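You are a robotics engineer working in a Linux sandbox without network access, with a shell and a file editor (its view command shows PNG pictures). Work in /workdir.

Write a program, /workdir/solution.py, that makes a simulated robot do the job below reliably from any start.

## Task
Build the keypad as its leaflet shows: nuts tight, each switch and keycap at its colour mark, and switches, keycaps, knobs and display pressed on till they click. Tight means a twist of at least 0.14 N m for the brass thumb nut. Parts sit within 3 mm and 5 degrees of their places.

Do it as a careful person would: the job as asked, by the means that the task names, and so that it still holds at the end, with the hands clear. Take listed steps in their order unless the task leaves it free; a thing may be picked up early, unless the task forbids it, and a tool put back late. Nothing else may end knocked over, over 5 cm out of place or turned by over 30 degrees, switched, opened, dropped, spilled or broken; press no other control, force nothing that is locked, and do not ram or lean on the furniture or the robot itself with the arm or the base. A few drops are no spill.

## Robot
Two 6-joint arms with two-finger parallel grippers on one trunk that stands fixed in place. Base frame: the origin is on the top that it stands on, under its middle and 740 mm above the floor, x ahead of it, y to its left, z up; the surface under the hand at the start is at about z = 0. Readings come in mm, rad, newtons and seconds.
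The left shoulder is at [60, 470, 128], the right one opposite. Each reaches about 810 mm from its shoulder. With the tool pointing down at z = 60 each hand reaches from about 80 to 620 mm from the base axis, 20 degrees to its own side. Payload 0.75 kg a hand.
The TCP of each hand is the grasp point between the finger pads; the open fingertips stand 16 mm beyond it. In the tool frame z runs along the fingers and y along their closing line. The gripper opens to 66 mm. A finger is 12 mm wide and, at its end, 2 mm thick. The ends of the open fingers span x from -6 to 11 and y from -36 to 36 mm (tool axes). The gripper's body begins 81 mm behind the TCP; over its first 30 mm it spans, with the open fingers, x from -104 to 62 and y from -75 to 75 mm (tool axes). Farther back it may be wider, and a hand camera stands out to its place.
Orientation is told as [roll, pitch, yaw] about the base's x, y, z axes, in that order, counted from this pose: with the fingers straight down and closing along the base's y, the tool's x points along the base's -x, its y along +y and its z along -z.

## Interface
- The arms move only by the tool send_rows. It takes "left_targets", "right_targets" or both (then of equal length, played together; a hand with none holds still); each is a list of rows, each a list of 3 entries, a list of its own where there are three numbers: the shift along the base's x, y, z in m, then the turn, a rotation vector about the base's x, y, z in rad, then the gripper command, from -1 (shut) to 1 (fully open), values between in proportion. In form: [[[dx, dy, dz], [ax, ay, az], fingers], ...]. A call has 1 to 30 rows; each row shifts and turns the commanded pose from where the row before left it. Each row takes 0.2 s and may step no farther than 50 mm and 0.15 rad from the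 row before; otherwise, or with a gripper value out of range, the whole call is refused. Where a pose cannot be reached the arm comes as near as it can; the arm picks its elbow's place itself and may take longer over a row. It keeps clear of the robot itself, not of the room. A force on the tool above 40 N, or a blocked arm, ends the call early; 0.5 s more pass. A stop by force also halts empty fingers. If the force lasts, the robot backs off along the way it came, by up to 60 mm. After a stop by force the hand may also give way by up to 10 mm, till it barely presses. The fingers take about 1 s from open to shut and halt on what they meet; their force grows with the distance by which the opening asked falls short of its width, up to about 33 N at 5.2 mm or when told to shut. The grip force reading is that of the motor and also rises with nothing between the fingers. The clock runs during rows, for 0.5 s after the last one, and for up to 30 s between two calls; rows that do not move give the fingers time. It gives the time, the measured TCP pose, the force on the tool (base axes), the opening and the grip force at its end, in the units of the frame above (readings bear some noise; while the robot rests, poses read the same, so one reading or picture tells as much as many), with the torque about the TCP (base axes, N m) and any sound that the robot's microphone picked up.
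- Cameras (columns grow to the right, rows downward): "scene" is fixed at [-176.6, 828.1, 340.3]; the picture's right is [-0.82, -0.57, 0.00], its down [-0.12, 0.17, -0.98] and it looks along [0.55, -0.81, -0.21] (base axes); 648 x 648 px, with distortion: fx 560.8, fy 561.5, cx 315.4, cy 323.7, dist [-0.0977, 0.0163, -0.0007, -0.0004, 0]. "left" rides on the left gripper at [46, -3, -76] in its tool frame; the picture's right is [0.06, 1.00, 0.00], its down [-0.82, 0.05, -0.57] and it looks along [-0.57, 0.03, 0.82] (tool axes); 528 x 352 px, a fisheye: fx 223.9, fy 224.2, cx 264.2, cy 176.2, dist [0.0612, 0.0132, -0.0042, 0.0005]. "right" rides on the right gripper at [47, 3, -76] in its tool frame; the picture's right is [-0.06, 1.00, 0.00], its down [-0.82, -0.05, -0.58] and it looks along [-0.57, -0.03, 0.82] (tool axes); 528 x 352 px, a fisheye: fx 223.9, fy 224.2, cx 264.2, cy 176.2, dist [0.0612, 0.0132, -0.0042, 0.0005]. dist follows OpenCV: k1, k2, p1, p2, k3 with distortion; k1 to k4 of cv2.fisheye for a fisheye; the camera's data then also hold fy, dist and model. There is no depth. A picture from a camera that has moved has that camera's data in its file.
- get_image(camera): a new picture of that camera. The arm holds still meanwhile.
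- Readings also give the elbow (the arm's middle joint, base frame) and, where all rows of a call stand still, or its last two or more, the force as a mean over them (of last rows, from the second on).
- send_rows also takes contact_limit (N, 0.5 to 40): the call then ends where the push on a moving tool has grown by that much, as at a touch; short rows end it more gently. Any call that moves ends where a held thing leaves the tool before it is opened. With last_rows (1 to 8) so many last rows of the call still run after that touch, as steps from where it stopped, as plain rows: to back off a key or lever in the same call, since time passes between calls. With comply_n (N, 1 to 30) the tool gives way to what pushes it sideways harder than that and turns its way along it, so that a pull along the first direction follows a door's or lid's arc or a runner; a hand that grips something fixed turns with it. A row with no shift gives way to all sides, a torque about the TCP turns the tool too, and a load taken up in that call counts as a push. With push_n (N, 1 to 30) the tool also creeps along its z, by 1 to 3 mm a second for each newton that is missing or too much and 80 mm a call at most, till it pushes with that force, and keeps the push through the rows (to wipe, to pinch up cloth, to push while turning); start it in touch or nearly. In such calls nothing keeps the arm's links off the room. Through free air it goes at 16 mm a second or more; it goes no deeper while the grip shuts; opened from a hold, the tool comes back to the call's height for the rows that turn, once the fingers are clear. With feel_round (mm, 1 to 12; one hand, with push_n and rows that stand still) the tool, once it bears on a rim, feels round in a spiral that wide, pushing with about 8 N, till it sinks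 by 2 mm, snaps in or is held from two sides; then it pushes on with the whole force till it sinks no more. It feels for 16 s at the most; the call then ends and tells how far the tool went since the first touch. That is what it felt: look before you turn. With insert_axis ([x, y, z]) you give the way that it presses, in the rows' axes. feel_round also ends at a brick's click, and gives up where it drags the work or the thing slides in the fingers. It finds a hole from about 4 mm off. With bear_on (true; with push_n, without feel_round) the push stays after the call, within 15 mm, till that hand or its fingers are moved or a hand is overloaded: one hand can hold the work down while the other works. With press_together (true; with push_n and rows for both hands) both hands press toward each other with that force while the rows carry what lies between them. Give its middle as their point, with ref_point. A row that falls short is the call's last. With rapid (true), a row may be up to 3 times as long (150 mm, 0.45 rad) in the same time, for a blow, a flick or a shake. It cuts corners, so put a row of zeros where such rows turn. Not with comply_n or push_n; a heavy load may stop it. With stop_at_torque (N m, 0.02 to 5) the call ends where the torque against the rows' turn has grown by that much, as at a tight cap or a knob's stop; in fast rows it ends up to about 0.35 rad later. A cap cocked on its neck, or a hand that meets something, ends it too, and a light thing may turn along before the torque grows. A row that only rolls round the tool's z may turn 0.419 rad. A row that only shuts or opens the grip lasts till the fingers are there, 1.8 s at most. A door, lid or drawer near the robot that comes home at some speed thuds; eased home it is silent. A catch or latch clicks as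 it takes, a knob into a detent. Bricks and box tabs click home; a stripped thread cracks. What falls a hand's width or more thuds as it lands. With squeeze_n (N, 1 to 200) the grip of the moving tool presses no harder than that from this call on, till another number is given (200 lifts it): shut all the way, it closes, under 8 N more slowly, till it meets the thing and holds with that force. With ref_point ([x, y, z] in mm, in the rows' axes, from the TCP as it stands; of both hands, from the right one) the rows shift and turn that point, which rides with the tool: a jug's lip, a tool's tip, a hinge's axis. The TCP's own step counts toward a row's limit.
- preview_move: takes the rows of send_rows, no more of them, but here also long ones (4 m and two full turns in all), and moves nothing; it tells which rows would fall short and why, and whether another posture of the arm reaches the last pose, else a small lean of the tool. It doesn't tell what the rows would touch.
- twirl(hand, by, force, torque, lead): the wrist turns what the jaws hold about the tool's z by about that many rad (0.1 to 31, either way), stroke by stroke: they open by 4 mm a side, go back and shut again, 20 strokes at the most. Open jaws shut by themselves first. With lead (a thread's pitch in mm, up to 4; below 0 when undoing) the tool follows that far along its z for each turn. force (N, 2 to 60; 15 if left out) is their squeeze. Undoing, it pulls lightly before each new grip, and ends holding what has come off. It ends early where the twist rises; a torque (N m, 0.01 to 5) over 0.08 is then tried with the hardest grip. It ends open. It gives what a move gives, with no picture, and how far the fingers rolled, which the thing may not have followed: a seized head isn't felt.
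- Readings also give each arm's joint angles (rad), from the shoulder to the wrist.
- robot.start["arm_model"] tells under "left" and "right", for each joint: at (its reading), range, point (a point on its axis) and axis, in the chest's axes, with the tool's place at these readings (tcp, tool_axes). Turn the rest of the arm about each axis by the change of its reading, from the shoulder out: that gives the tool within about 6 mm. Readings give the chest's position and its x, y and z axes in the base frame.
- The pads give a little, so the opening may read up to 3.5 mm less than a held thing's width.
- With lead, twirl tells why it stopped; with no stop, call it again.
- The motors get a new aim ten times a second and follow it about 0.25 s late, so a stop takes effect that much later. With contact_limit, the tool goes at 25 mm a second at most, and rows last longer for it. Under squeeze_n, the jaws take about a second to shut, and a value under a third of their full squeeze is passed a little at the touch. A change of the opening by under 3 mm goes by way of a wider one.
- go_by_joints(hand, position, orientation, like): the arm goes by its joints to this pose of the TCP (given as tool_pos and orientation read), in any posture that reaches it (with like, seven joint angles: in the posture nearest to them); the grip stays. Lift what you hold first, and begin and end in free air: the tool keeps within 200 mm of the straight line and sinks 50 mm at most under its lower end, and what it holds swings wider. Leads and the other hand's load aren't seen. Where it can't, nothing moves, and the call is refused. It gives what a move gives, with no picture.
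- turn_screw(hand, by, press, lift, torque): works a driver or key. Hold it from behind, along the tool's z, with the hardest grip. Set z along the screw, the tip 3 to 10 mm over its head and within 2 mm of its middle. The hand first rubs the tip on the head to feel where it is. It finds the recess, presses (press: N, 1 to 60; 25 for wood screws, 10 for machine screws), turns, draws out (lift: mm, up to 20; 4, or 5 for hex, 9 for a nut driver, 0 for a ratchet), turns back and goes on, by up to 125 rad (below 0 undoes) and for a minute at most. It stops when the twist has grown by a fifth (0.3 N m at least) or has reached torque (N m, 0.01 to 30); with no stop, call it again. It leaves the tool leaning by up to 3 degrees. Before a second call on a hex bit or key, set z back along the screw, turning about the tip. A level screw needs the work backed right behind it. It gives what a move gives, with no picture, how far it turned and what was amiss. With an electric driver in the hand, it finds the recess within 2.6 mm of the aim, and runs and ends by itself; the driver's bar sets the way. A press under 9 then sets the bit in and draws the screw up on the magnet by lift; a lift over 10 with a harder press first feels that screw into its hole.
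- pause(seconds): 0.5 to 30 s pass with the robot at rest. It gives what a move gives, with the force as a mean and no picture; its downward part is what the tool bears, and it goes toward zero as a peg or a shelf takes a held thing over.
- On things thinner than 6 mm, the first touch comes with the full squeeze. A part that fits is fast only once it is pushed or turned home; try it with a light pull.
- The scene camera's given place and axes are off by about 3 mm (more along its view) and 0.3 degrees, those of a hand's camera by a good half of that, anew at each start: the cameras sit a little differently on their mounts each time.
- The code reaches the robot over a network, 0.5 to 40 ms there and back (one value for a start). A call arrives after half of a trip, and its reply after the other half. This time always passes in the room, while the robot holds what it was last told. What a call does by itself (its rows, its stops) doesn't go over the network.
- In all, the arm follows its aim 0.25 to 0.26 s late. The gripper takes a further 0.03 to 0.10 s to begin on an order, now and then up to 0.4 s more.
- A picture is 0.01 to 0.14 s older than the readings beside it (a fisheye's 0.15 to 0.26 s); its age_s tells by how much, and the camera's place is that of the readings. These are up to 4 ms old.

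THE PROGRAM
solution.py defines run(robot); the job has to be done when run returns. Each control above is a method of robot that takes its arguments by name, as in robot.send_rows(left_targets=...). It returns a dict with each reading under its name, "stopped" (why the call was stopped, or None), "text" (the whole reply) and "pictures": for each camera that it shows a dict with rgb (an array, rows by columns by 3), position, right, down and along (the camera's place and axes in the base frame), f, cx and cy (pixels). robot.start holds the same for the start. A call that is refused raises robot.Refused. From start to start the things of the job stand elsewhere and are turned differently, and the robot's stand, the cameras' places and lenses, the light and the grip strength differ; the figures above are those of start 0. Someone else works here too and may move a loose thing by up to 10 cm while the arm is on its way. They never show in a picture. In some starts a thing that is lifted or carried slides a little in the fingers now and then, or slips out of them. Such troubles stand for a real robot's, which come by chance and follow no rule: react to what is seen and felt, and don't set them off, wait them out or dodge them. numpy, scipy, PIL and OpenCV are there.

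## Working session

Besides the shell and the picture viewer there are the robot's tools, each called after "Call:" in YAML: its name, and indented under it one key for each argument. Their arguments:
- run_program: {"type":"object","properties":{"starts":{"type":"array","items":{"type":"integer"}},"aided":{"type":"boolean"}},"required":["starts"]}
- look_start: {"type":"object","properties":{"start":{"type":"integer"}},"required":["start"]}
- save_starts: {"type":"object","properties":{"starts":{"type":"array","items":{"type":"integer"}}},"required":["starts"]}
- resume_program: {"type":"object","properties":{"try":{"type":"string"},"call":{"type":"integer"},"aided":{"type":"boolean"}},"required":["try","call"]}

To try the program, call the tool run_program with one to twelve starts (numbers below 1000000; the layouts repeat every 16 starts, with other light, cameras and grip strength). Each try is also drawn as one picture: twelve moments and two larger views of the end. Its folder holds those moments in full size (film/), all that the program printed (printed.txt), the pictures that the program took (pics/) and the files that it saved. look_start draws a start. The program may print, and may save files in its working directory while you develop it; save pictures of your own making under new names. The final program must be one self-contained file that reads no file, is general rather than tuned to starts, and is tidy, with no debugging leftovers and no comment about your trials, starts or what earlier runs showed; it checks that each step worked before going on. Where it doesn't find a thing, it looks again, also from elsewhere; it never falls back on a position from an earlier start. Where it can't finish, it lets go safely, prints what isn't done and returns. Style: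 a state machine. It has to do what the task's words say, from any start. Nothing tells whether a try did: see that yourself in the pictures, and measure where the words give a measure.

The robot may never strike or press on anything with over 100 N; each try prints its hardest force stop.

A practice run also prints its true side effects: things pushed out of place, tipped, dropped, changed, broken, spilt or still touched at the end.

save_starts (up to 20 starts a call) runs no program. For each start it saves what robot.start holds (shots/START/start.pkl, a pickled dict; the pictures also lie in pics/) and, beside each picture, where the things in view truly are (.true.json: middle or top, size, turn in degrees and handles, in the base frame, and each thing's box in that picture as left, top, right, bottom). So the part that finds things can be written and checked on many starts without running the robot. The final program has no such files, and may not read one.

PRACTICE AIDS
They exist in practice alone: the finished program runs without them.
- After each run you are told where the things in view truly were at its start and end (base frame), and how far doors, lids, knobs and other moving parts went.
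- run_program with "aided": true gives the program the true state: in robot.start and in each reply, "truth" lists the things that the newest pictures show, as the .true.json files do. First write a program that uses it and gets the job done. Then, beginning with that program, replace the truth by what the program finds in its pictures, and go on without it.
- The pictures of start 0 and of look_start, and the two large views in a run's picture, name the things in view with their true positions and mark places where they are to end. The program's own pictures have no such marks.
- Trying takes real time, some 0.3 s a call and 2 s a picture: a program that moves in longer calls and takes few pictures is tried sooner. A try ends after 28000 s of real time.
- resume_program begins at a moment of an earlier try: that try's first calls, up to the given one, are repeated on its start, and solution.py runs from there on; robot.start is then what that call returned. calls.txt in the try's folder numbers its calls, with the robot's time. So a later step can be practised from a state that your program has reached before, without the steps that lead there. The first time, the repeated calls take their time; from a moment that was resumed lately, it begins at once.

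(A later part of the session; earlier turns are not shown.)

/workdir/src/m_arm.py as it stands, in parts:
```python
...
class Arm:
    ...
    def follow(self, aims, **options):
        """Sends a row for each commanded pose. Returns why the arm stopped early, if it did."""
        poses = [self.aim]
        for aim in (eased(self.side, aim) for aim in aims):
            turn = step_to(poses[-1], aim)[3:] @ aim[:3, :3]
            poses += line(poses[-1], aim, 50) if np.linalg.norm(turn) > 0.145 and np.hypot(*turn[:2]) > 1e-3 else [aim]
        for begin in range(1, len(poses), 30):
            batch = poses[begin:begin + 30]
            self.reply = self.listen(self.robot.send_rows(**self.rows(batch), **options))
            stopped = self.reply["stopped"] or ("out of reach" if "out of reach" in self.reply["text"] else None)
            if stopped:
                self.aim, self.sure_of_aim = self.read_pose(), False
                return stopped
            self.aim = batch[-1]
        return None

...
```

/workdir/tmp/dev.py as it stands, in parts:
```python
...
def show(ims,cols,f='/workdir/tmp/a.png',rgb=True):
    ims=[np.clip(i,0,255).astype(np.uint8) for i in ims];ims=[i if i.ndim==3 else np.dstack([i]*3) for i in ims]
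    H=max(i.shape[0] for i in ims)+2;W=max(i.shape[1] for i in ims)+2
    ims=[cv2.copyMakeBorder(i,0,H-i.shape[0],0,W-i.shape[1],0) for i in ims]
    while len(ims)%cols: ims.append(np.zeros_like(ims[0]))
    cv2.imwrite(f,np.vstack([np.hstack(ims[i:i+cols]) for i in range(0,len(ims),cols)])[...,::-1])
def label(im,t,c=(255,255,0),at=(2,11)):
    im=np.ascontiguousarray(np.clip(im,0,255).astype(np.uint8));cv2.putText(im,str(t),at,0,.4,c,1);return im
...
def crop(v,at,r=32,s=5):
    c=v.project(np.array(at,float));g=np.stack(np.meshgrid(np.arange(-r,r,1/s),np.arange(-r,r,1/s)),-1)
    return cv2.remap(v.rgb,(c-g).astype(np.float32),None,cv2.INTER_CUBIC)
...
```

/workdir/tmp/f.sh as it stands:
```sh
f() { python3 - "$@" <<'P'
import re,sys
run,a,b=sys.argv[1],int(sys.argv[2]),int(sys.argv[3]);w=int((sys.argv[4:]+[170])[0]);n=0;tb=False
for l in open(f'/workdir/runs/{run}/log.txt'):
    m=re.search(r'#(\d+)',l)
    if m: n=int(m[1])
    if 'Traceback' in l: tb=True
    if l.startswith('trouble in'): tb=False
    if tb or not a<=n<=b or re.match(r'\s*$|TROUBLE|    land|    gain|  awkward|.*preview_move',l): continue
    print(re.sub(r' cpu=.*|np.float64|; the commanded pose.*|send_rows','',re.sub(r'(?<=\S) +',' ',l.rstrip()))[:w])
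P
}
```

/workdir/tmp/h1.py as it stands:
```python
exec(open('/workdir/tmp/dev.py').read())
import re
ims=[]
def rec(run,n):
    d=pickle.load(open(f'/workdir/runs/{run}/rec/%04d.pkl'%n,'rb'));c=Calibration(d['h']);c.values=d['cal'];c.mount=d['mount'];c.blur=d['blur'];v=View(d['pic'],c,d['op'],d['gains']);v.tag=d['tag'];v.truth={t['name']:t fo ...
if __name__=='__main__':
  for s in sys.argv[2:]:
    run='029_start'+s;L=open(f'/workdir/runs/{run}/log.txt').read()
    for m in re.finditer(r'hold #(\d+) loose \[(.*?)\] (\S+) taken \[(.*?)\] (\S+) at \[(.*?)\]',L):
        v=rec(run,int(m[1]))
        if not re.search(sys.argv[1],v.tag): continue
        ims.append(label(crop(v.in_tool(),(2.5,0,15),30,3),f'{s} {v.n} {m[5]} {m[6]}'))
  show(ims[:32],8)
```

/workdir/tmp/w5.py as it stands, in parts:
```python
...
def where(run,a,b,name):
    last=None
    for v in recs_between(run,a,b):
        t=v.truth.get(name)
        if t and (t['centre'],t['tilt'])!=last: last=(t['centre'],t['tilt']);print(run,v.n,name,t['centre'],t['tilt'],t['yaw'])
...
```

```bash
cd /workdir; cat src/n_survey.py; sed -n 1,75p src/d_boards.py; sed -n 1,100p src/e_small.py
```

```text
# ---------------------------------------------------------------- looking over the bench

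# Where each hand looks from, as x, y, z and yaw.
SURVEYS = {
    "left": [(400, 290, 150, 0), (290, 290, 150, 0), (300, 290, 90, 1.57), (380, 250, 90, 0.3), (400, 130, 150, 0),
             (330, 250, 100, -1.57), (330, 100, 150, -1.57), (280, 20, 130, -1.57), (200, 120, 150, -1.57),
             (250, 280, 100, -2.9), (250, 100, 130, -0.5), (300, 400, 150, 0)],
    "right": [(330, -430, 150, 0), (400, -300, 150, 0), (400, -150, 150, 0), (300, -30, 150, 0.6),
              (330, -60, 130, 1.57), (230, -60, 150, 1.57), (230, -170, 150, 1.57), (230, -300, 150, 1.57),
              (260, -420, 150, 1.57), (250, -330, 100, 2.9), (200, -170, 100, 2.9), (300, -250, 80, 1.57),
              (320, -220, 80, 0), (330, -300, 80, -1.57), (200, -250, 150, -1.57), (260, -480, 150, -1.57)]}
# The height at which each hand sees things of a strong colour, and how unsure that is.
COLOUR_HEIGHTS = {
    "left": {"pink": (22, 1), "orange": (25, 2), "green": (16, 8)},
    "right": {"red": (13, 3), "yellow": (13, 2), "green": (13, 3), "blue": (13, 3), "orange": (25, 2), "purple": (12, 3)}}
TOUCH_PLACES = np.array([(230, -340, 0), (410, -340, 0), (420, -60, 0), (230, -60, 0)])


def look_from(arm, stops):
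    """Takes a picture from each stop."""
    views = []
    for *at, yaw in stops:
        arm.go(hand_down(at, yaw))
        views.append(arm.look())
    return views


def align(arm, views, touches=()):
    align_views(arm.calibration, views, COLOUR_HEIGHTS[arm.side], touches)
    for view in views:
        view.refresh(arm.gains)


def calibrate(arm):
    """Looks over the arm's side of the bench and fits the calibration to the pictures, which it returns."""
    arm.gap = FULL_OPENING
    arm.take_command()
    views = look_from(arm, SURVEYS[arm.side])
    fit_mount(arm.calibration, views)
    arm.gains = white_balance(views)
    for view in views:
        view.refresh(arm.gains)
    align(arm, views)
    return views


def touch_mat(arm, spots):
    """Touches the mat with the shut fingers at each spot. Returns the joint angles of the touches that met it."""
    arm.gap, touches = 0, []
    for spot in spots:
        arm.arrive(grip_pose(spot + 20 * UP))
        touched = arm.feel_down(30, ease=0)
        log('  touch',spot.round(),touched,'%.1f'%(apply(arm.true_pose(),TIPS)[2]-MAT_TOP))  #dbg
        if touched and apply(arm.true_pose(), TIPS)[2] < MAT_TOP + 8:
            touches.append(joints_for(arm.side, arm.read_pose()))
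    arm.rise(40)
    arm.gap = FULL_OPENING
    return touches


def park(arm):
    *at, yaw = SURVEYS[arm.side][-1]
    arm.go(hand_down(at, yaw))


def look_at(arm, at, height, earlier=(), boxes=()):
    """Takes a picture of this point from the easiest pose whose camera is well away from those of earlier views."""
    options = []
    for yaw, lean, back in product(np.arange(12) * np.pi / 6, (0, 0.25, 0.5), (0, 35, -25, 70, 105)):
        tool = grip_pose(at + height * UP, yaw, lean) @ pose((back, 0, 0))
        tool = raised(tool, max(20 - clearance(apply(tool, finger_points(arm.gap)), boxes), 0))
        camera, effort = apply(tool, arm.calibration.mount[:3, 3]), strain(arm.side, tool)
        cost = effort + lean + abs(back) / 60 + 0.02 * np.linalg.norm(turn_of(tool @ inverse(arm.aim)))
        alike = shortfall([np.linalg.norm(camera - view.camera[:3, 3]) / 80 for view in earlier])
        options += [(cost + 3 * alike, tool)] if effort < 1.5 else []
    for _, tool in sorted(options, key=first)[:20]:
        if arm.can_go(tool):
            with suppress(Trouble):
                arm.go(tool)
                return arm.look()
            arm.rise(30)
    raise Trouble(f"the {arm.side} hand cannot look at {at.round()}")


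# ---------------------------------------------------------------- the large parts, followed by their outlines

def score_image(view, name):
    """An image that is high on things of this look and low around them."""
    if name not in view.scores:
        red, green, blue = cv2.split(view.rgb)
        brightest = np.maximum(np.maximum(red, green), blue)
        greenness = 2 * np.maximum(green - np.maximum(red, blue), 0)
        view.scores.update(green=greenness, plain=-greenness,
                           pink=np.maximum(np.minimum(red - green, 3 * (blue - green) + 30), 0),
                           orange=np.maximum(red - green / 2 - blue / 2, 0), bright=brightest, dark=-brightest)
    return view.scores[name]


def square(length, width, height=0.0, middle=(0, 0)):
    corners = np.array([(-1, -1), (1, -1), (1, 1), (-1, 1)]) * (length / 2, width / 2) + middle
    return np.c_[corners, np.full(4, height)]


def circle(diameter, height, middle=(0, 0)):
    angles = np.arange(18) * np.pi / 9
    return np.c_[diameter / 2 * np.c_[np.cos(angles), np.sin(angles)] + middle, np.full(18, height)]


def block(ring, bottom):
    """The lowest and the highest corner of the box under a ring."""
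    return np.array([np.r_[ring.min(axis=0)[:2], bottom], ring.max(axis=0)])


class Outline:
    """Points on the top edge of a solid or of a hole in it; the look tells the solid from what lies beside it."""

    def __init__(self, look, ring, depth=0.0, hole=False, step=3.0):
        self.look, self.ring, self.depth, self.hole, self.step = look, ring, depth, hole, step
        ring = ring[::-1] if hole else ring
        if len(ring) == 4:
            self.points, self.directions = trace(np.vstack([ring, ring[:1]]), step, margin=1.5)
        else:
            self.points, self.directions = ring, unit(np.roll(ring, -1, axis=0) - np.roll(ring, 1, axis=0))
        self.outward = np.cross(self.directions, (0, 0, 1))

    def shifted(self, by):
        return Outline(self.look, self.ring + by, self.depth, self.hole, self.step)


class Board:
    """A large flat part.

    seat is its origin in the case's frame, blocks hide its outlines, and areas are (look, ring, weight) for the
    search from above."""

    def __init__(self, name, size, seat, outlines, blocks, areas):
        self.name, self.size, self.seat = name, np.array(size, float), np.array(seat, float)
        self.outlines, self.blocks, self.areas = outlines, blocks, areas
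        top = square(*size)
        self.rim = trace(np.vstack([top, top[:1]]), 10.0)[0]


NEAR, WIDE = (6, 4, 3, 2, 2), (16, 12, 8, 6, 4, 3, 2, 2)    # how far edges are sought, in pixels, round by round
COLOURS = ("red", "brown", "blue", "white", "green", "yellow")
KEY_X = dict(zip(COLOURS, (np.arange(6) - 2.5) * 19.05))
RACK_TOP, CASE_FEET = 20.0, 2.0
STUD_X, STUD_Y, STUD_TOP = (-76, 76), -15.0, 22.0
ENCODERS = [(-104, 14), (104, 14)]
RIM = square(244, 6, 15.5, (0, 32))
MARKS = {colour: square(14.2, 5.5, 2, (x, -12.2)) for colour, x in KEY_X.items()}
HEADER = square(12, 5, 5.6, (0, 16))
COMPONENTS = [HEADER, square(10, 10, 2.8, (-57, 18))] + [square(12, 12, 8.1, at) for at in ENCODERS]
INSET = np.array([(0.3,), (-0.3,)])     # keeps a block from hiding its own outline
CASE = Board("case", (244, 70, 10), (0, 0, 0),
             [Outline("dark", square(244, 70, 10), 10), Outline("orange", RIM, 5.5)],
             [block(RIM, 10) + INSET],
             [("dark", square(244, 64, 10, (0, -3)), 1), ("orange", RIM, 10)])


# ---------------------------------------------------------------- the small parts, fitted by drawing them

BODY, BLACK = 0, 1
FINE = 3    # drawn points to a pixel's side
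# Colour differences count more than differences of brightness.
CONTRAST = np.array([(0.35, 0.35, 0.35), (0.9, -0.9, 0), (0.5, 0.5, -1.0)], np.float32)


# The colour of each paint where the mat is MAT_GREY, and the least and the most light that it gives back.
PAINTS = {"red": ((172, 58, 52), 0.35, 1.5), "brown": ((118, 71, 48), 0.35, 1.4),
          "blue": ((56, 90, 160), 0.35, 1.5), "white": ((188, 182, 172), 0.5, 1.5),
          "green": ((60, 126, 68), 0.35, 1.5), "yellow": ((188, 150, 52), 0.35, 1.5),
          "brass": ((140, 103, 30), 0.25, 2.0), "grey": ((150, 149, 148), 0.3, 1.7),
          "purple": ((100, 62, 160), 0.3, 1.5), "black": ((40, 39, 38), 0.2, 1.3)}


def nearest_shade(colours, paint):
    """The nearest colours that a paint can take in light, shade and gloss."""
    colour, least, most = PAINTS[paint]
    metric = CONTRAST.T @ CONTRAST
    toward, white = metric @ colour / (colour @ metric @ colour), metric.sum(axis=0) / metric.sum()
    gloss = 0
    for _ in range(4):
        shade = np.clip((colours - gloss) @ toward, least, most)[..., None] * colour
        gloss = np.clip((colours - shade) @ white, 0, 50)[..., None]
    return shade + gloss


def misfit(difference):
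    """A robust measure of colour differences."""
    return np.log1p(np.sum((difference @ CONTRAST.T) ** 2, axis=-1) / 15 ** 2)


def shaded(background, rgb):
    """The background, darkened where a shadow explains the picture better."""
    share = np.sum(rgb * background, axis=-1) / (np.sum(background ** 2, axis=-1) + 1)
    return background * np.clip(share, 0.75, 1)[..., None]


class Shape:
    """A stack of solids, each given as (lower ring, upper ring, material, dark inlay or None)."""

    def __init__(self, solids, period, rests, mirrors=False):
        self.period, self.rests = period, rests     # the turn after which it looks alike; tilts it can lie at
        self.mirrors = mirrors                      # whether its top may glare
        self.materials, self.faces, corners = [BODY], [], []
        for lower, upper, material, inlay in solids:
            count, group = len(lower), max(1, len(lower) // 6)
            faces = [([lower[i], lower[(i + 1) % count], upper[(i + 1) % count], upper[i]], material, i % group == 0)
                     for i in range(count)]
            faces += [(lower[::-1], material, True), (upper, material, True)]
            faces += [] if inlay is None else [(inlay, BLACK, True)]
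            for ring, face_material, own_colour in faces:
                if own_colour:
                    self.materials.append(face_material)
                span = slice(len(corners), len(corners) + len(ring))
                self.faces.append((span, len(self.materials) - 1, lower[0, 2], upper[0, 2]))
                corners.extend(ring)
        self.corners, self.materials = np.array(corners), np.array(self.materials)
        self.anchors = np.array([self.corners[face[0]][0] for face in self.faces])
        self.normals = np.array([np.cross(*np.diff(self.corners[face[0]][:3], axis=0)) for face in self.faces])
        self.spans = np.array([face[2:] for face in self.faces])
        # Colours to draw it in when only its edges matter.
        self.inks = np.zeros((len(self.materials) - 1, 3))
        for face, normal in zip(self.faces, unit(self.normals)):
            shade = 25 * abs(normal[2]) + 10 * bool(period) * abs(normal[0])
            self.inks[face[1] - 1] = np.array((100, 100, 100) if self.materials[face[1]] == BODY else (20, 20, 20)) + shade
        self.height = self.corners[:, 2].max()
        self.middle = np.array([0, 0, self.height / 2])
        self.size = np.ptp(self.corners, axis=0)

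    def resting(self, at, floor, yaw=0.0, tilt=0.0):
        """Its pose when it lies on the floor with its middle over this point."""
        frame = level((0, 0, 0), yaw) @ pose(turn=(tilt, 0, 0))
        frame[:2, 3] = at[:2] - apply(frame, self.middle)[:2]
        frame[2, 3] = floor - self.lowest(frame)
        return frame

    def lowest(self, frame):
        return apply(frame, self.corners)[:, 2].min()

    def moved(self, frame, step):
        """The pose nudged about the part's middle."""
        return nudged(frame @ pose(self.middle), step) @ pose(-self.middle)


class Patch:
    """The piece of a picture around a small part."""

    def __init__(self, view, at, radius):
        self.view = view
        self.scale = view.focal[0] / np.linalg.norm(at - view.camera[:3, 3])
        half = int(radius * self.scale) + 4
        self.corner, self.size = np.round(view.project(at)) - half, 2 * half + 1
        grid = self.corner + np.stack(np.meshgrid(np.arange(self.size), np.arange(self.size)), axis=-1)
        self.rgb, self.free = sample(view.rgb, grid), view.shows(grid).astype(np.float32)
        cell = np.arange(self.size * FINE) // FINE
        self.cells = (cell[:, None] * self.size + cell).ravel()
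```

```bash
cd /workdir; for r in runs/034_start*; do grep -H -E "^  #.*(passed its limit|out of reach)" $r/log.txt | sed -E 's/runs.034_start//; s/.log.txt//; s/\(the readings.*//; s/send_rows//' | cut -c1-170; done; grep -h -i "hardest" runs/034_start*/*.txt | sort | uniq -c | head -20; ls runs/034_start144
```

```text
144:  #1584   | stopped in row 12 (right hand): the force on the tool passed its limit at 45 N 
145:  #679   | right hand out of reach, approached as far as the arm can: row 18 (row 18: the arm would meet the robot's body; short by 13.0 mm and 0.0 rad)
145:  #792   | right hand out of reach, approached as far as the arm can: row 2 (row 2: the arm would meet the robot's body; short by 12.0 mm and 0.0 rad)
145:  #868   | right hand out of reach, approached as far as the arm can: row 4 (row 4: the arm would meet the robot's body; short by 13.0 mm and 0.0 rad)
145:  #876   | right hand out of reach, approached as far as the arm can: row 15 (row 15: the arm would meet the robot's body; short by 3.0 mm and 0.0 rad)
149:  #387   | stopped in row 8 (right hand): the force on the tool passed its limit at 50 N 
149:  #393   | stopped in row 8 (right hand): the force on the tool passed its limit at 51 N 
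149:  #399   | stopped in row 8 (right hand): the force on the tool passed its limit at 56 N 
149:  #405   | stopped in row 8 (right hand): the force on the tool passed its limit at 48 N 
149:  #411   | stopped in row 8 (right hand): the force on the tool passed its limit at 47 N 
149:  #417   | stopped in row 8 (right hand): the force on the tool passed its limit at 52 N 
149:  #737   | stopped in row 4 (right hand): the force on the tool passed its limit at 47 N 
149:  #753   | stopped in row 3 (right hand): the force on the tool passed its limit at 45 N 
149:  #769   | stopped in row 13 (right hand): the force on the tool passed its limit at 42 N 
149:  #786   | stopped in row 3 (right hand): the force on the tool passed its limit at 43 N 
149:  #800   | stopped in row 10 (right hand): the force on the tool passed its limit at 46 N 
149:  #813   | stopped in row 12 (right hand): the force on the tool passed its limit at 40 N 
149:  #829   | stopped in row 12 (right hand): the force on the tool passed its limit at 42 N 
149:  #902   | stopped in row 13 (right hand): the force on the tool passed its limit at 41 N 
157:  #1587   | stopped in row 22 (right hand): the force on the tool passed its limit at 40 N 
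calls.txt
film
film.png
log.txt
pics
printed.txt
rec
solution.py
```

```bash
cd /workdir; . tmp/f.sh; grep -n -B14 "did not go over" runs/034_start*/log.txt | grep -v "land\|Traceback\|TROUBLE" | sed -E 's/runs.034_start//; s/.log.txt-[0-9]+-//; s/ +/ /g' | cut -c1-190
```

```text
157 board #257 [390.5 294.7 18.2] [ -2.2 -0. -89.5] [0.62 0.82] [131 45] [206 50]
157pick_board switch plate #257 t=474 cpu=51 wall=784
157 shut 30.1 [-0.2 0.7 1.7]
157lay_board switch plate #263 t=484 cpu=51 wall=790
157 held #265 [1.1 0.3 0.6] [ 0.3 -2. -0.9] [0.55 0.21] [103 9] [183 38] to seat [ 4.4 1.3 33.5] [-0.2 -2.4 -0.7]
157 held #265 [3.5 0.5 2.2] [ 3.3 -6.9 0.3] [0.64 0.63] [116 27] [177 38] to seat [ 6.7 1.6 35. ] [ 2.8 -7.3 0.5]
157 held #268 [-0.2 -0.3 -2. ] [ 0. -1.4 -0.2] [0.6 0.47] [108 20] [176 38] to seat [-0.2 -0.7 11.7] [ 0.1 -1.2 -0.2]
157 case #268 [320.2 4.1 7.4] [ 0.2 -0.5 153.5] by [-0. 0. 0.1] 0.63 0.76 [377 112] [595 142] newest 0.60
157 holes [[-0.2, -0.1, 3.1], [-0.2, -0.7, 5.9]]
157 held #271 [-1.6 -0.5 -0.7] [-0.3 -1. 0.2] [0.55 0.67] [100 22] [176 28] to seat [-5. 1.1 9.6] [ 0.7 -1. -0.2]
157 holes sunk [[-5.3, 1.9, 1.0], [-5.4, 1.1, 3.5]]
157/log.txt:136:trouble in lay_board: the switch plate did not go over the studs
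--
158 felt after 7.8 lost 2.2 push 7.9
158 shut 3.6 [-0.1 1. -1.7]
158lay_board circuit board #139 t=262 cpu=41 wall=585
158 held #141 [-0.9 0.6 0.1] [ 0. -1.1 0.1] [0.8 0.52] [56 13] [65 20] to seat [ 3.1 1.3 29.4] [-0.5 -1.7 0.2]
158 held #146 [ 0.1 -0. 0.2] [-0.1 -0. 0.1] [0.69 0.56] [48 14] [65 20] to seat [-0.4 0.3 16.9] [-0. 0.1 0.2]
158 case #146 [324.3 2. 9.8] [ 0.1 -0.3 156.9] by [-0. -0. -0.] 0.91 0.86 [244 44] [264 46] newest 0.81
158 holes [[-0.3, -0.3, 5.0], [-0.3, 0.4, 4.9]]
158 held #149 [ 0.3 -0.2 2.4] [-1.6 1.5 -0.1] [0.75 0.48] [52 12] [64 20] to seat [-0.3 0.9 7.7] [-1.1 2.2 -0.1]
158 holes sunk [[-0.5, 0.3, -1.4], [-0.6, 0.2, -7.0]]
158/log.txt:51:trouble in lay_board: the circuit board did not go over the studs
--
158 felt after 6.6 lost 3.4 push 15.7
158 shut 3.7 [-0.9 0.6 -1.9]
158lay_board circuit board #183 t=339 cpu=43 wall=684
158 held #185 [-0.5 0.1 0.8] [-0.3 -0.7 0. ] [0.81 0.42] [57 11] [65 21] to seat [ 3.2 0.6 32. ] [-0.9 -1.2 0.1]
158 held #190 [-0. -0. 0.] [ 0. -0.1 0.1] [0.77 0.54] [54 14] [65 21] to seat [ 0.5 0.5 17.3] [-0.1 0. -0.1]
158 case #190 [324.3 2. 9.9] [ 0. -0.3 156.9] by [-0. -0. -0.] 0.93 0.88 [250 45] [265 46] newest 0.78
158 holes [[0.5, 0.3, 4.9], [0.5, -0.0, 5.4]]
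158 held #193 [ 0.2 -0.1 1.7] [-0.8 2.4 0.1] [0.76 0.65] [52 17] [63 21] to seat [-0.4 0.9 6.7] [-0.3 2.9 -0.2]
158 holes sunk [[-0.4, 0.8, -1.4], [-0.6, 0.4, -8.8]]
158/log.txt:77:trouble in lay_board: the circuit board did not go over the studs
```

```bash
cd /workdir; . tmp/f.sh; f 034_start145 640 900 170 | head -70; f 034_start149 300 350 170
```

```text
trouble in find_part: can't multiply sequence by non-int of type 'numpy.bool'
recover green switch #674 t=1274
find_part green switch #676 t=1289
  #679  | right hand out of reach, approached as far as the arm can: row 18 (row 18: the arm would meet the robot's body; short by 13.0 mm and 0.0 rad)
trouble in find_part: the right arm was stopped on its way: out of reach
recover green switch #679 t=1293
find_part green switch #681 t=1296
trouble in find_part: can't multiply sequence by non-int of type 'numpy.bool'
recover green switch #729 t=1380
find_part green switch #731 t=1391
trouble in find_part: the right hand cannot look at [ 104. -355. 8.]
recover green switch #733 t=1391
find_part green switch #735 t=1394
trouble in find_part: can't multiply sequence by non-int of type 'numpy.bool'
recover green switch #783 t=1480
find_part green switch #785 t=1492
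  #792  | right hand out of reach, approached as far as the arm can: row 2 (row 2: the arm would meet the robot's body; short by 12.0 mm and 0.0 rad)
trouble in find_part: the right arm was stopped on its way: out of reach
recover green switch #792 t=1500
find_part green switch #794 t=1502
trouble in find_part: can't multiply sequence by non-int of type 'numpy.bool'
recover green switch #842 t=1586
find_part green switch #844 t=1601
  inspect ('switch', 'green') [ 104. -354. 4.] [848, 852] {'swigre': 1.09, 'capgre': 0.96} [ 104.3 -354.2 -3. ] [-1.7 1.4 46.3]
pick_part green switch #852 t=1609
  grip cost 3.24 direct False gap 39.0 [ 106.4 -341.8 22.4] [-0. 30. 80.6]
  pre #857 [ 104.1 -354. 0. ] [ 0. 0. 45.9] 1.05
  pre #860 [ 104.1 -353.5 0. ] [ 0. 0. 46.4] 1.03
  shut 13.3 off [-1.55 0.11 -1.3 0. -0.01 -0. ]
  #867  | stopped in row 3 (right hand): the held thing left the tool
trouble in pick_part: the green switch is no longer in the hand
recover green switch #867 t=1638
  #868  | right hand out of reach, approached as far as the arm can: row 4 (row 4: the arm would meet the robot's body; short by 13.0 mm and 0.0 rad)
lose_part green switch #868 t=1640
the green switch slipped out of the fingers
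  #876  | right hand out of reach, approached as far as the arm can: row 15 (row 15: the arm would meet the robot's body; short by 3.0 mm and 0.0 rad)
trouble in lose_part: the right arm was stopped on its way: out of reach
recover green switch #876 t=1652
find_part green switch #878 t=1655
find_part brass nut #300 t=569
  inspect ('nut', 'brass') [ 407. -211. 14.] [302] {'capyel': 0.73, 'nutbra': 0.95} [ 407. -210.6 8. ] [0. 0. 0.]
pick_part brass nut #302 t=572
  grip cost 0.00 direct True gap 34.302231959039275 [ 407.9 -210.1 28.2] [ 0. 0. 30.]
  pre #304 [ 406.3 -210.7 8. ] [ 0. 0. 30.] 1.04
  pre #306 [ 406.2 -210.5 8. ] [ 0. 0. 30.] 0.99
  shut 18.7 off [ 0.82 -0.08 -0.7 -0. 0. -0.01]
check_hold brass nut #314 t=602
  hold #316 loose [-1.5 -0.2 1.9 0.1 -2.4 -0. ] 0.58 taken [-0.1 -0.2 0. ] 0.55 at [ 1.8 -0.2 19.5]
align_part brass nut #316 t=607
  case #318 [276.3 -10.7 9.2] [ 0.1 0. 135.8] by [0. 0.6 0.6] 0.95 0.21 [138 4] [140 14] newest 0.95
  case #320 [276.9 -11. 9.2] [ 0.1 0. 135.9] by [-0.6 -0.2 -0. ] 0.94 0.38 [266 21] [277 50] newest 0.95
  hover miss [-0.4 -0.4 0.9 0.1 0.1 0.3]
start_nut brass nut #323 t=625
    felt after 7.0 lost 3.0 push 8.6
  on stud [ 0.8 -1.2 5.5]
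trouble in start_nut: the nut came down beside the stud's middle
recover brass nut #328 t=630
check_hold brass nut #330 t=633
  hold #332 loose [-0.7 0.1 1.9 -0. -5.9 0. ] 0.49 taken [1.5 0.1 0. ] 0.45 at [ 3.3 -0. 19.5]
align_part brass nut #332 t=635
  case #334 [279.2 -8.6 9.9] [ -0. 0. 136.9] by [ 0.1 -3.3 0.8] 0.25 0.00 [35 0] [135 13] newest 0.25
  case #334 [277.6 -10.2 16.8] [ 0. -0.2 138.9] by [ 0. -1. 7.6] 0.28 0.06 [39 1] [133 13] newest 0.41
  case #334 [279.2 -8.6 9.9] [ -0. 0. 136.9] by [ 0. -3.3 0.7] 0.24 0.00 [34 0] [134 13] newest 0.25
  locate (poor) keypad [330.3 -65.9 23. ] [ 0. -0. 159.4] [0.36 0.11]
  locate (poor) keypad [336.1 -63.8 14. ] [ 0.1 -0.1 141.1] [0.27 0.1 ]
  #343  | heard: thud stopped in row 8 (right hand): the held thing left the tool
trouble in align_part: the right arm was stopped on its way: stopped in row 8 (right hand): the held thing left the tool
recover brass nut #343 t=657
lose_part brass nut #345 t=659
the brass nut slipped out of the fingers
trouble in lose_part: can't multiply sequence by non-int of type 'numpy.bool'
```

```bash
cd /workdir; grep -H "inspect.* K " runs/033_start*/log.txt runs/034_start*/log.txt | sed -E 's/runs.//; s/.log.txt: +inspect//; s/np.float64//g; s/ +/ /g' | cut -c1-200
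```

```text
033_start132 ('switch', 'brown') [299. -33. 33.] [374, 377] K {'swibro': 0.47, 'capbro': 0.55} [300.8 -19.9 43.3] [-5.9 12.6 50.4]
033_start132 ('switch', 'brown') [319. 17. 27.] [408, 411] K {'swibro': 0.73} [316.3 13.3 31.6] [136.3 2.4 154. ]
033_start132 ('switch', 'brown') [297. -10. 22.] [435, 438] K {} 
033_start132 ('switch', 'brown') [284. -20. 29.] [466, 469] K {} 
033_start132 ('switch', 'brown') [295. -8. 22.] [536, 538] K {} 
033_start132 ('switch', 'brown') [295. -8. 22.] [624, 626] K {} 
033_start133 ('switch', 'blue') [296. -2. 29.] [325, 328] K {'capblu': 0.5, 'swiblu': 0.44} [294.1 -3. 25.6] [127. 6.4 135.9]
033_start134 ('display', 'purple') [326. -10. 29.] [519, 522] K {'dispur': 1.0} [327.2 -8.2 24.8] [ 26.8 -1. -25.8]
033_start135 ('switch', 'white') [336. -66. 34.] [566, 569] K {'capwhi': (0.64), 'swiwhi': (1.05)} [335.8 -66.2 26.3] [ 1.4 0.9 58.4]
033_start136 ('switch', 'brown') [327. -29. 34.] [340, 342] K {'swibro': 0.88, 'capbro': 0.57} [327.7 -28.9 26.2] [-1.1 -2.2 31.6]
033_start136 ('switch', 'brown') [304. -30. 29.] [367, 370] K {'swibro': 0.97, 'capbro': 0.6} [303.6 -30.6 21.3] [-0.2 1. 79.5]
033_start136 ('switch', 'brown') [329. -14. 30.] [398, 400] K {'swibro': 0.8, 'capbro': 0.57} [327.8 -12.2 22.4] [14.5 -7.7 57.6]
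033_start136 ('switch', 'white') [278. 14. 34.] [487, 489] K {'swiwhi': (1.04), 'capwhi': (0.69)} [278.2 13.5 26.1] [ 1.8 -1.1 -124.5]
033_start136 ('switch', 'white') [288. 24. 33.] [515, 518] K {'swiwhi': (1.05), 'capwhi': (0.66)} [288.1 23.4 26. ] [-0.3 0.9 55.4]
033_start136 ('switch', 'white') [298. 5. 30.] [546, 548] K {'swiwhi': (1.0), 'capwhi': (0.7)} [297.9 5.1 22.8] [ 0.4 -2.1 55.6]
033_start137 ('switch', 'red') [385. -44. 47.] [250, 253] K {'capgre': 0.4} 
033_start137 ('switch', 'white') [367. -14. 30.] [496, 499] K {} 
033_start137 ('switch', 'white') [332. -6. 30.] [535, 538] K {'swiwhi': (0.39)} [344. 21.7 22. ] [106.3 10.1 -26.5]
033_start137 ('switch', 'white') [373. -17. 22.] [613, 616] K {} 
033_start137 ('switch', 'white') [385. -26. 31.] [618, 621] K {'capred': 0.56} 
033_start138 ('nut', 'brass') [225. 19. 36.] [393, 395] K {'nutbra': (1.04)} [224.8 19.2 29.5] [-0.3 -1.4 -1.1]
033_start138 ('nut', 'brass') [220. 11. 36.] [421, 423] K {'nutbra': (1.03)} [219.5 10.9 29.5] [1.3 1.9 2.7]
033_start138 ('nut', 'brass') [195. 16. 27.] [453, 456] K {'nutbra': (1.03)} [194.7 16.3 20.3] [-0.6 0.8 -0. ]
033_start138 ('knob', 'grey') [198. 16. 27.] [625, 629] K {} 
033_start138 ('knob', 'grey') [338. -49. 48.] [632, 634] K {'knogre': (0.29)} [355. -59.7 26.8] [ 89. 2.1 150.7]
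033_start138 ('knob', 'grey') [289. -22. 42.] [636, 638] K {'knogre': (0.48)} [290.6 -37.6 18.6] [ 30. -7.7 142.6]
033_start138 ('knob', 'grey') [201. 29. 30.] [695, 698] K {} 
033_start140 ('switch', 'brown') [261. 14. 25.] [386, 389] K {'swibro': 0.31} [274.7 3.5 32.6] [112.1 -4.8 -29. ]
033_start140 ('switch', 'brown') [273. 3. 25.] [393, 395] K {'capbro': 0.5} 
033_start140 ('switch', 'brown') [295. -5. 26.] [397, 399] K {'swibro': 0.23} [272.4 -11.4 23.3] [ 37.9 17.2 143.4]
033_start140 ('switch', 'brown') [274. -0. 30.] [422, 424] K {'capbro': 0.41} 
033_start140 ('switch', 'brown') [259. 12. 29.] [498, 500] K {'capbro': 0.44} 
033_start140 ('switch', 'brown') [343. -35. 24.] [504, 507] K {} 
033_start140 ('switch', 'brown') [263. 10. 26.] [557, 559] K {'swibro': 0.46} [275.2 -0.3 26.4] [125.4 -1.1 -32.9]
033_start140 ('switch', 'brown') [257. 13. 25.] [586, 588] K {'capbro': 0.54, 'swibro': 0.45} [277.1 9.1 36.4] [116.3 4.6 -23. ]
033_start140 ('switch', 'brown') [272. -4. 29.] [590, 592] K {'capbro': 0.39, 'swibro': 0.49} [275.5 9. 36.1] [114.4 3.1 -13.1]
033_start140 ('switch', 'brown') [289. -6. 27.] [594, 597] K {'capbro': 0.53, 'swibro': 0.57} [275. 8.8 31.8] [111.5 -3.4 -13.6]
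033_start141 ('cap', 'brown') [379. -55. 26.] [605, 607] K {'capbro': 1.17, 'swibro': 0.77} [379.6 -55.4 30.3] [-170.3 1. 25. ]
033_start142 ('cap', 'brown') [340. -31. 30.] [435, 437] K {'capbro': 0.9, 'swibro': 0.42} [335.5 -30.1 31.4] [107.9 19.8 85.3]
033_start142 ('cap', 'brown') [338. -29. 31.] [452, 454] K {'capbro': 0.9, 'capgre': 0.37, 'swibro': 0.51} [333.9 -28.8 32.5] [111.4 18.2 96.7]
033_start142 ('cap', 'brown') [339. -26. 30.] [467, 470] K {'capbro': 0.96, 'swibro': 0.53} [334.5 -27.2 32.1] [112.3 9.2 109.5]
034_start147 ('cap', 'green') [331. -43. 36.] [1183, 1185] K {} 
034_start149 ('cap', 'red') [ 301. -257. 42.] [720, 722] K {'swired': 0.77} 
034_start152 ('switch', 'yellow') [267. 26. 30.] [715, 717] K {'capyel': 0.68, 'swiyel': 0.93} [265.5 23.5 23.3] [ 19.7 0.3 145.3]
034_start152 ('cap', 'green') [274. 4. 36.] [1284, 1286] K {'capgre': 0.52} [273.6 5.6 30.9] [-6.9 7. 50.4]
034_start152 ('cap', 'yellow') [274. 13. 37.] [1559, 1561] K {} 
034_start155 ('switch', 'yellow') [402. -52. 36.] [863, 866] K {} 
034_start155 ('switch', 'yellow') [280. 41. 33.] [868, 871] K {} 
034_start155 ('switch', 'yellow') [317. -35. 32.] [873, 875] K {'swiyel': 0.8, 'capyel': 0.43} [315. -29. 28.1] [58.4 25.6 7.6]
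034_start158 ('cap', 'green') [297. 27. 22.] [1122, 1125] K {} 
```

```bash
cd /workdir; cat > tmp/x3.py <<'E'
import sys;sys.argv=['x']
exec(open('/workdir/tmp/w5.py').read())
ims=[]
for r,ns,at in (('147',(1183,1185),(331,-43,36)),('152',(1284,1286),(274,4,36)),('152',(1559,1561),(274,13,37)),('158',(1122,1125),(297,27,22))):
    for n in ns: ims.append(label(crop(rec('034_start'+r,n),at,65,3),f'{r} {n}'))
show(ims,4)
where('034_start158',1100,1200,'green keycap')
E
python3 tmp/x3.py; . tmp/f.sh; f 034_start158 1108 1160 170; f 034_start147 1160 1215 170 | grep -v "press lightly"
```

```text
check_hold green cap #1110 t=2132
  #1111  | stopped in row 26 (right hand): the held thing left the tool
trouble in check_hold: the right arm was stopped on its way: stopped in row 26 (right hand): the held thing left the tool
recover green cap #1111 t=2137
lose_part green cap #1113 t=2140
the green cap slipped out of the fingers
find_part green cap #1120 t=2152
  inspect ('cap', 'green') [297. 27. 22.] [1122, 1125] K {}
find_part green cap #1125 t=2172
  inspect ('cap', 'green') [264. -55. 12.] [1127, 1129] {'swigre': 0.75, 'capgre': 1.13} [263.9 -54.5 16.7] [179.7 1.9 32.7]
pick_part green cap #1129 t=2185
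  grip cost 3.57 direct False gap 32.4 [255.1 -60.1 24.7] [ 0.4 28.1 -147.2]
  pre #1132 [264.2 -54.3 17. ] [-179.4 3.7 32.7] 1.11
  pre #1134 [264.5 -54.1 17.3] [-179.4 5. 32.8] 1.13
  shut 16.7 off [-0.7 -3.25 -0.68 0.01 -0. -0.01]
set_part_down green cap #1139 t=2208
  hold #1141 loose [ 1.1 0. -0.7 0. 1.3 -0. ] 0.77 taken [ 0.8 0. -0. ] 0.79 at [ 5.9 0. 10.4]
  set down [ 296.9 -231.1 16.7] [180. 75.8 -60. ] tool [ 298.6 -234. 28.2] [ 0. -45.8 120. ]
    felt after 8.7 lost 3.8 push 6.3
find_part green cap #1152 t=2233
  inspect ('cap', 'green') [ 296. -228. 16.] [1154, 1157] {'swigre': 0.66, 'capgre': 1.0} [ 298.1 -231.2 17.2] [ 107.6 -0.5 -146.3]
pick_part green cap #1157 t=2244
  grip cost 1.86 direct False gap 32.4 [ 292.8 -223.1 28.4] [ -0.6 -37.6 -55.9]
  pre #1159 [ 298.3 -231.3 17.9] [-179.3 -72.3 122.3] 1.02
  #1166  | heard: pop
  #1167  | heard: snap
  #1170  | heard: pop
PULL green cap [-1, 1, -1] t=2172
check_part green cap #1175 t=2172
  case #1177 [316.5 -10.5 8.2] [ 0. 0. -26.8] by [-0.1 -0. -0.6] 0.10 0.47 [19 28] [180 55] newest 0.11
  case #1177 [313. -16. 8.8] [ -0. -0.1 -28.6] by [-0.9 -6.5 0. ] 0.83 0.71 [164 41] [192 53] newest 0.83
  on seat 0.68 [-1.1 0.6] green
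  case #1179 [313.4 -15.7 9. ] [ -0.1 -0.1 -28.7] by [0.2 0.4 0.1] 0.73 0.56 [234 34] [317 56] newest 0.73
  on seat 0.57 [-1.2 -0.6] green
take_back green cap #1179 t=2180
trouble in take_back: the green cap is not home
recover green cap #1179 t=2180
find_part green cap #1181 t=2183
  inspect ('cap', 'green') [331. -43. 36.] [1183, 1185] K {}
find_part green cap #1185 t=2189
```

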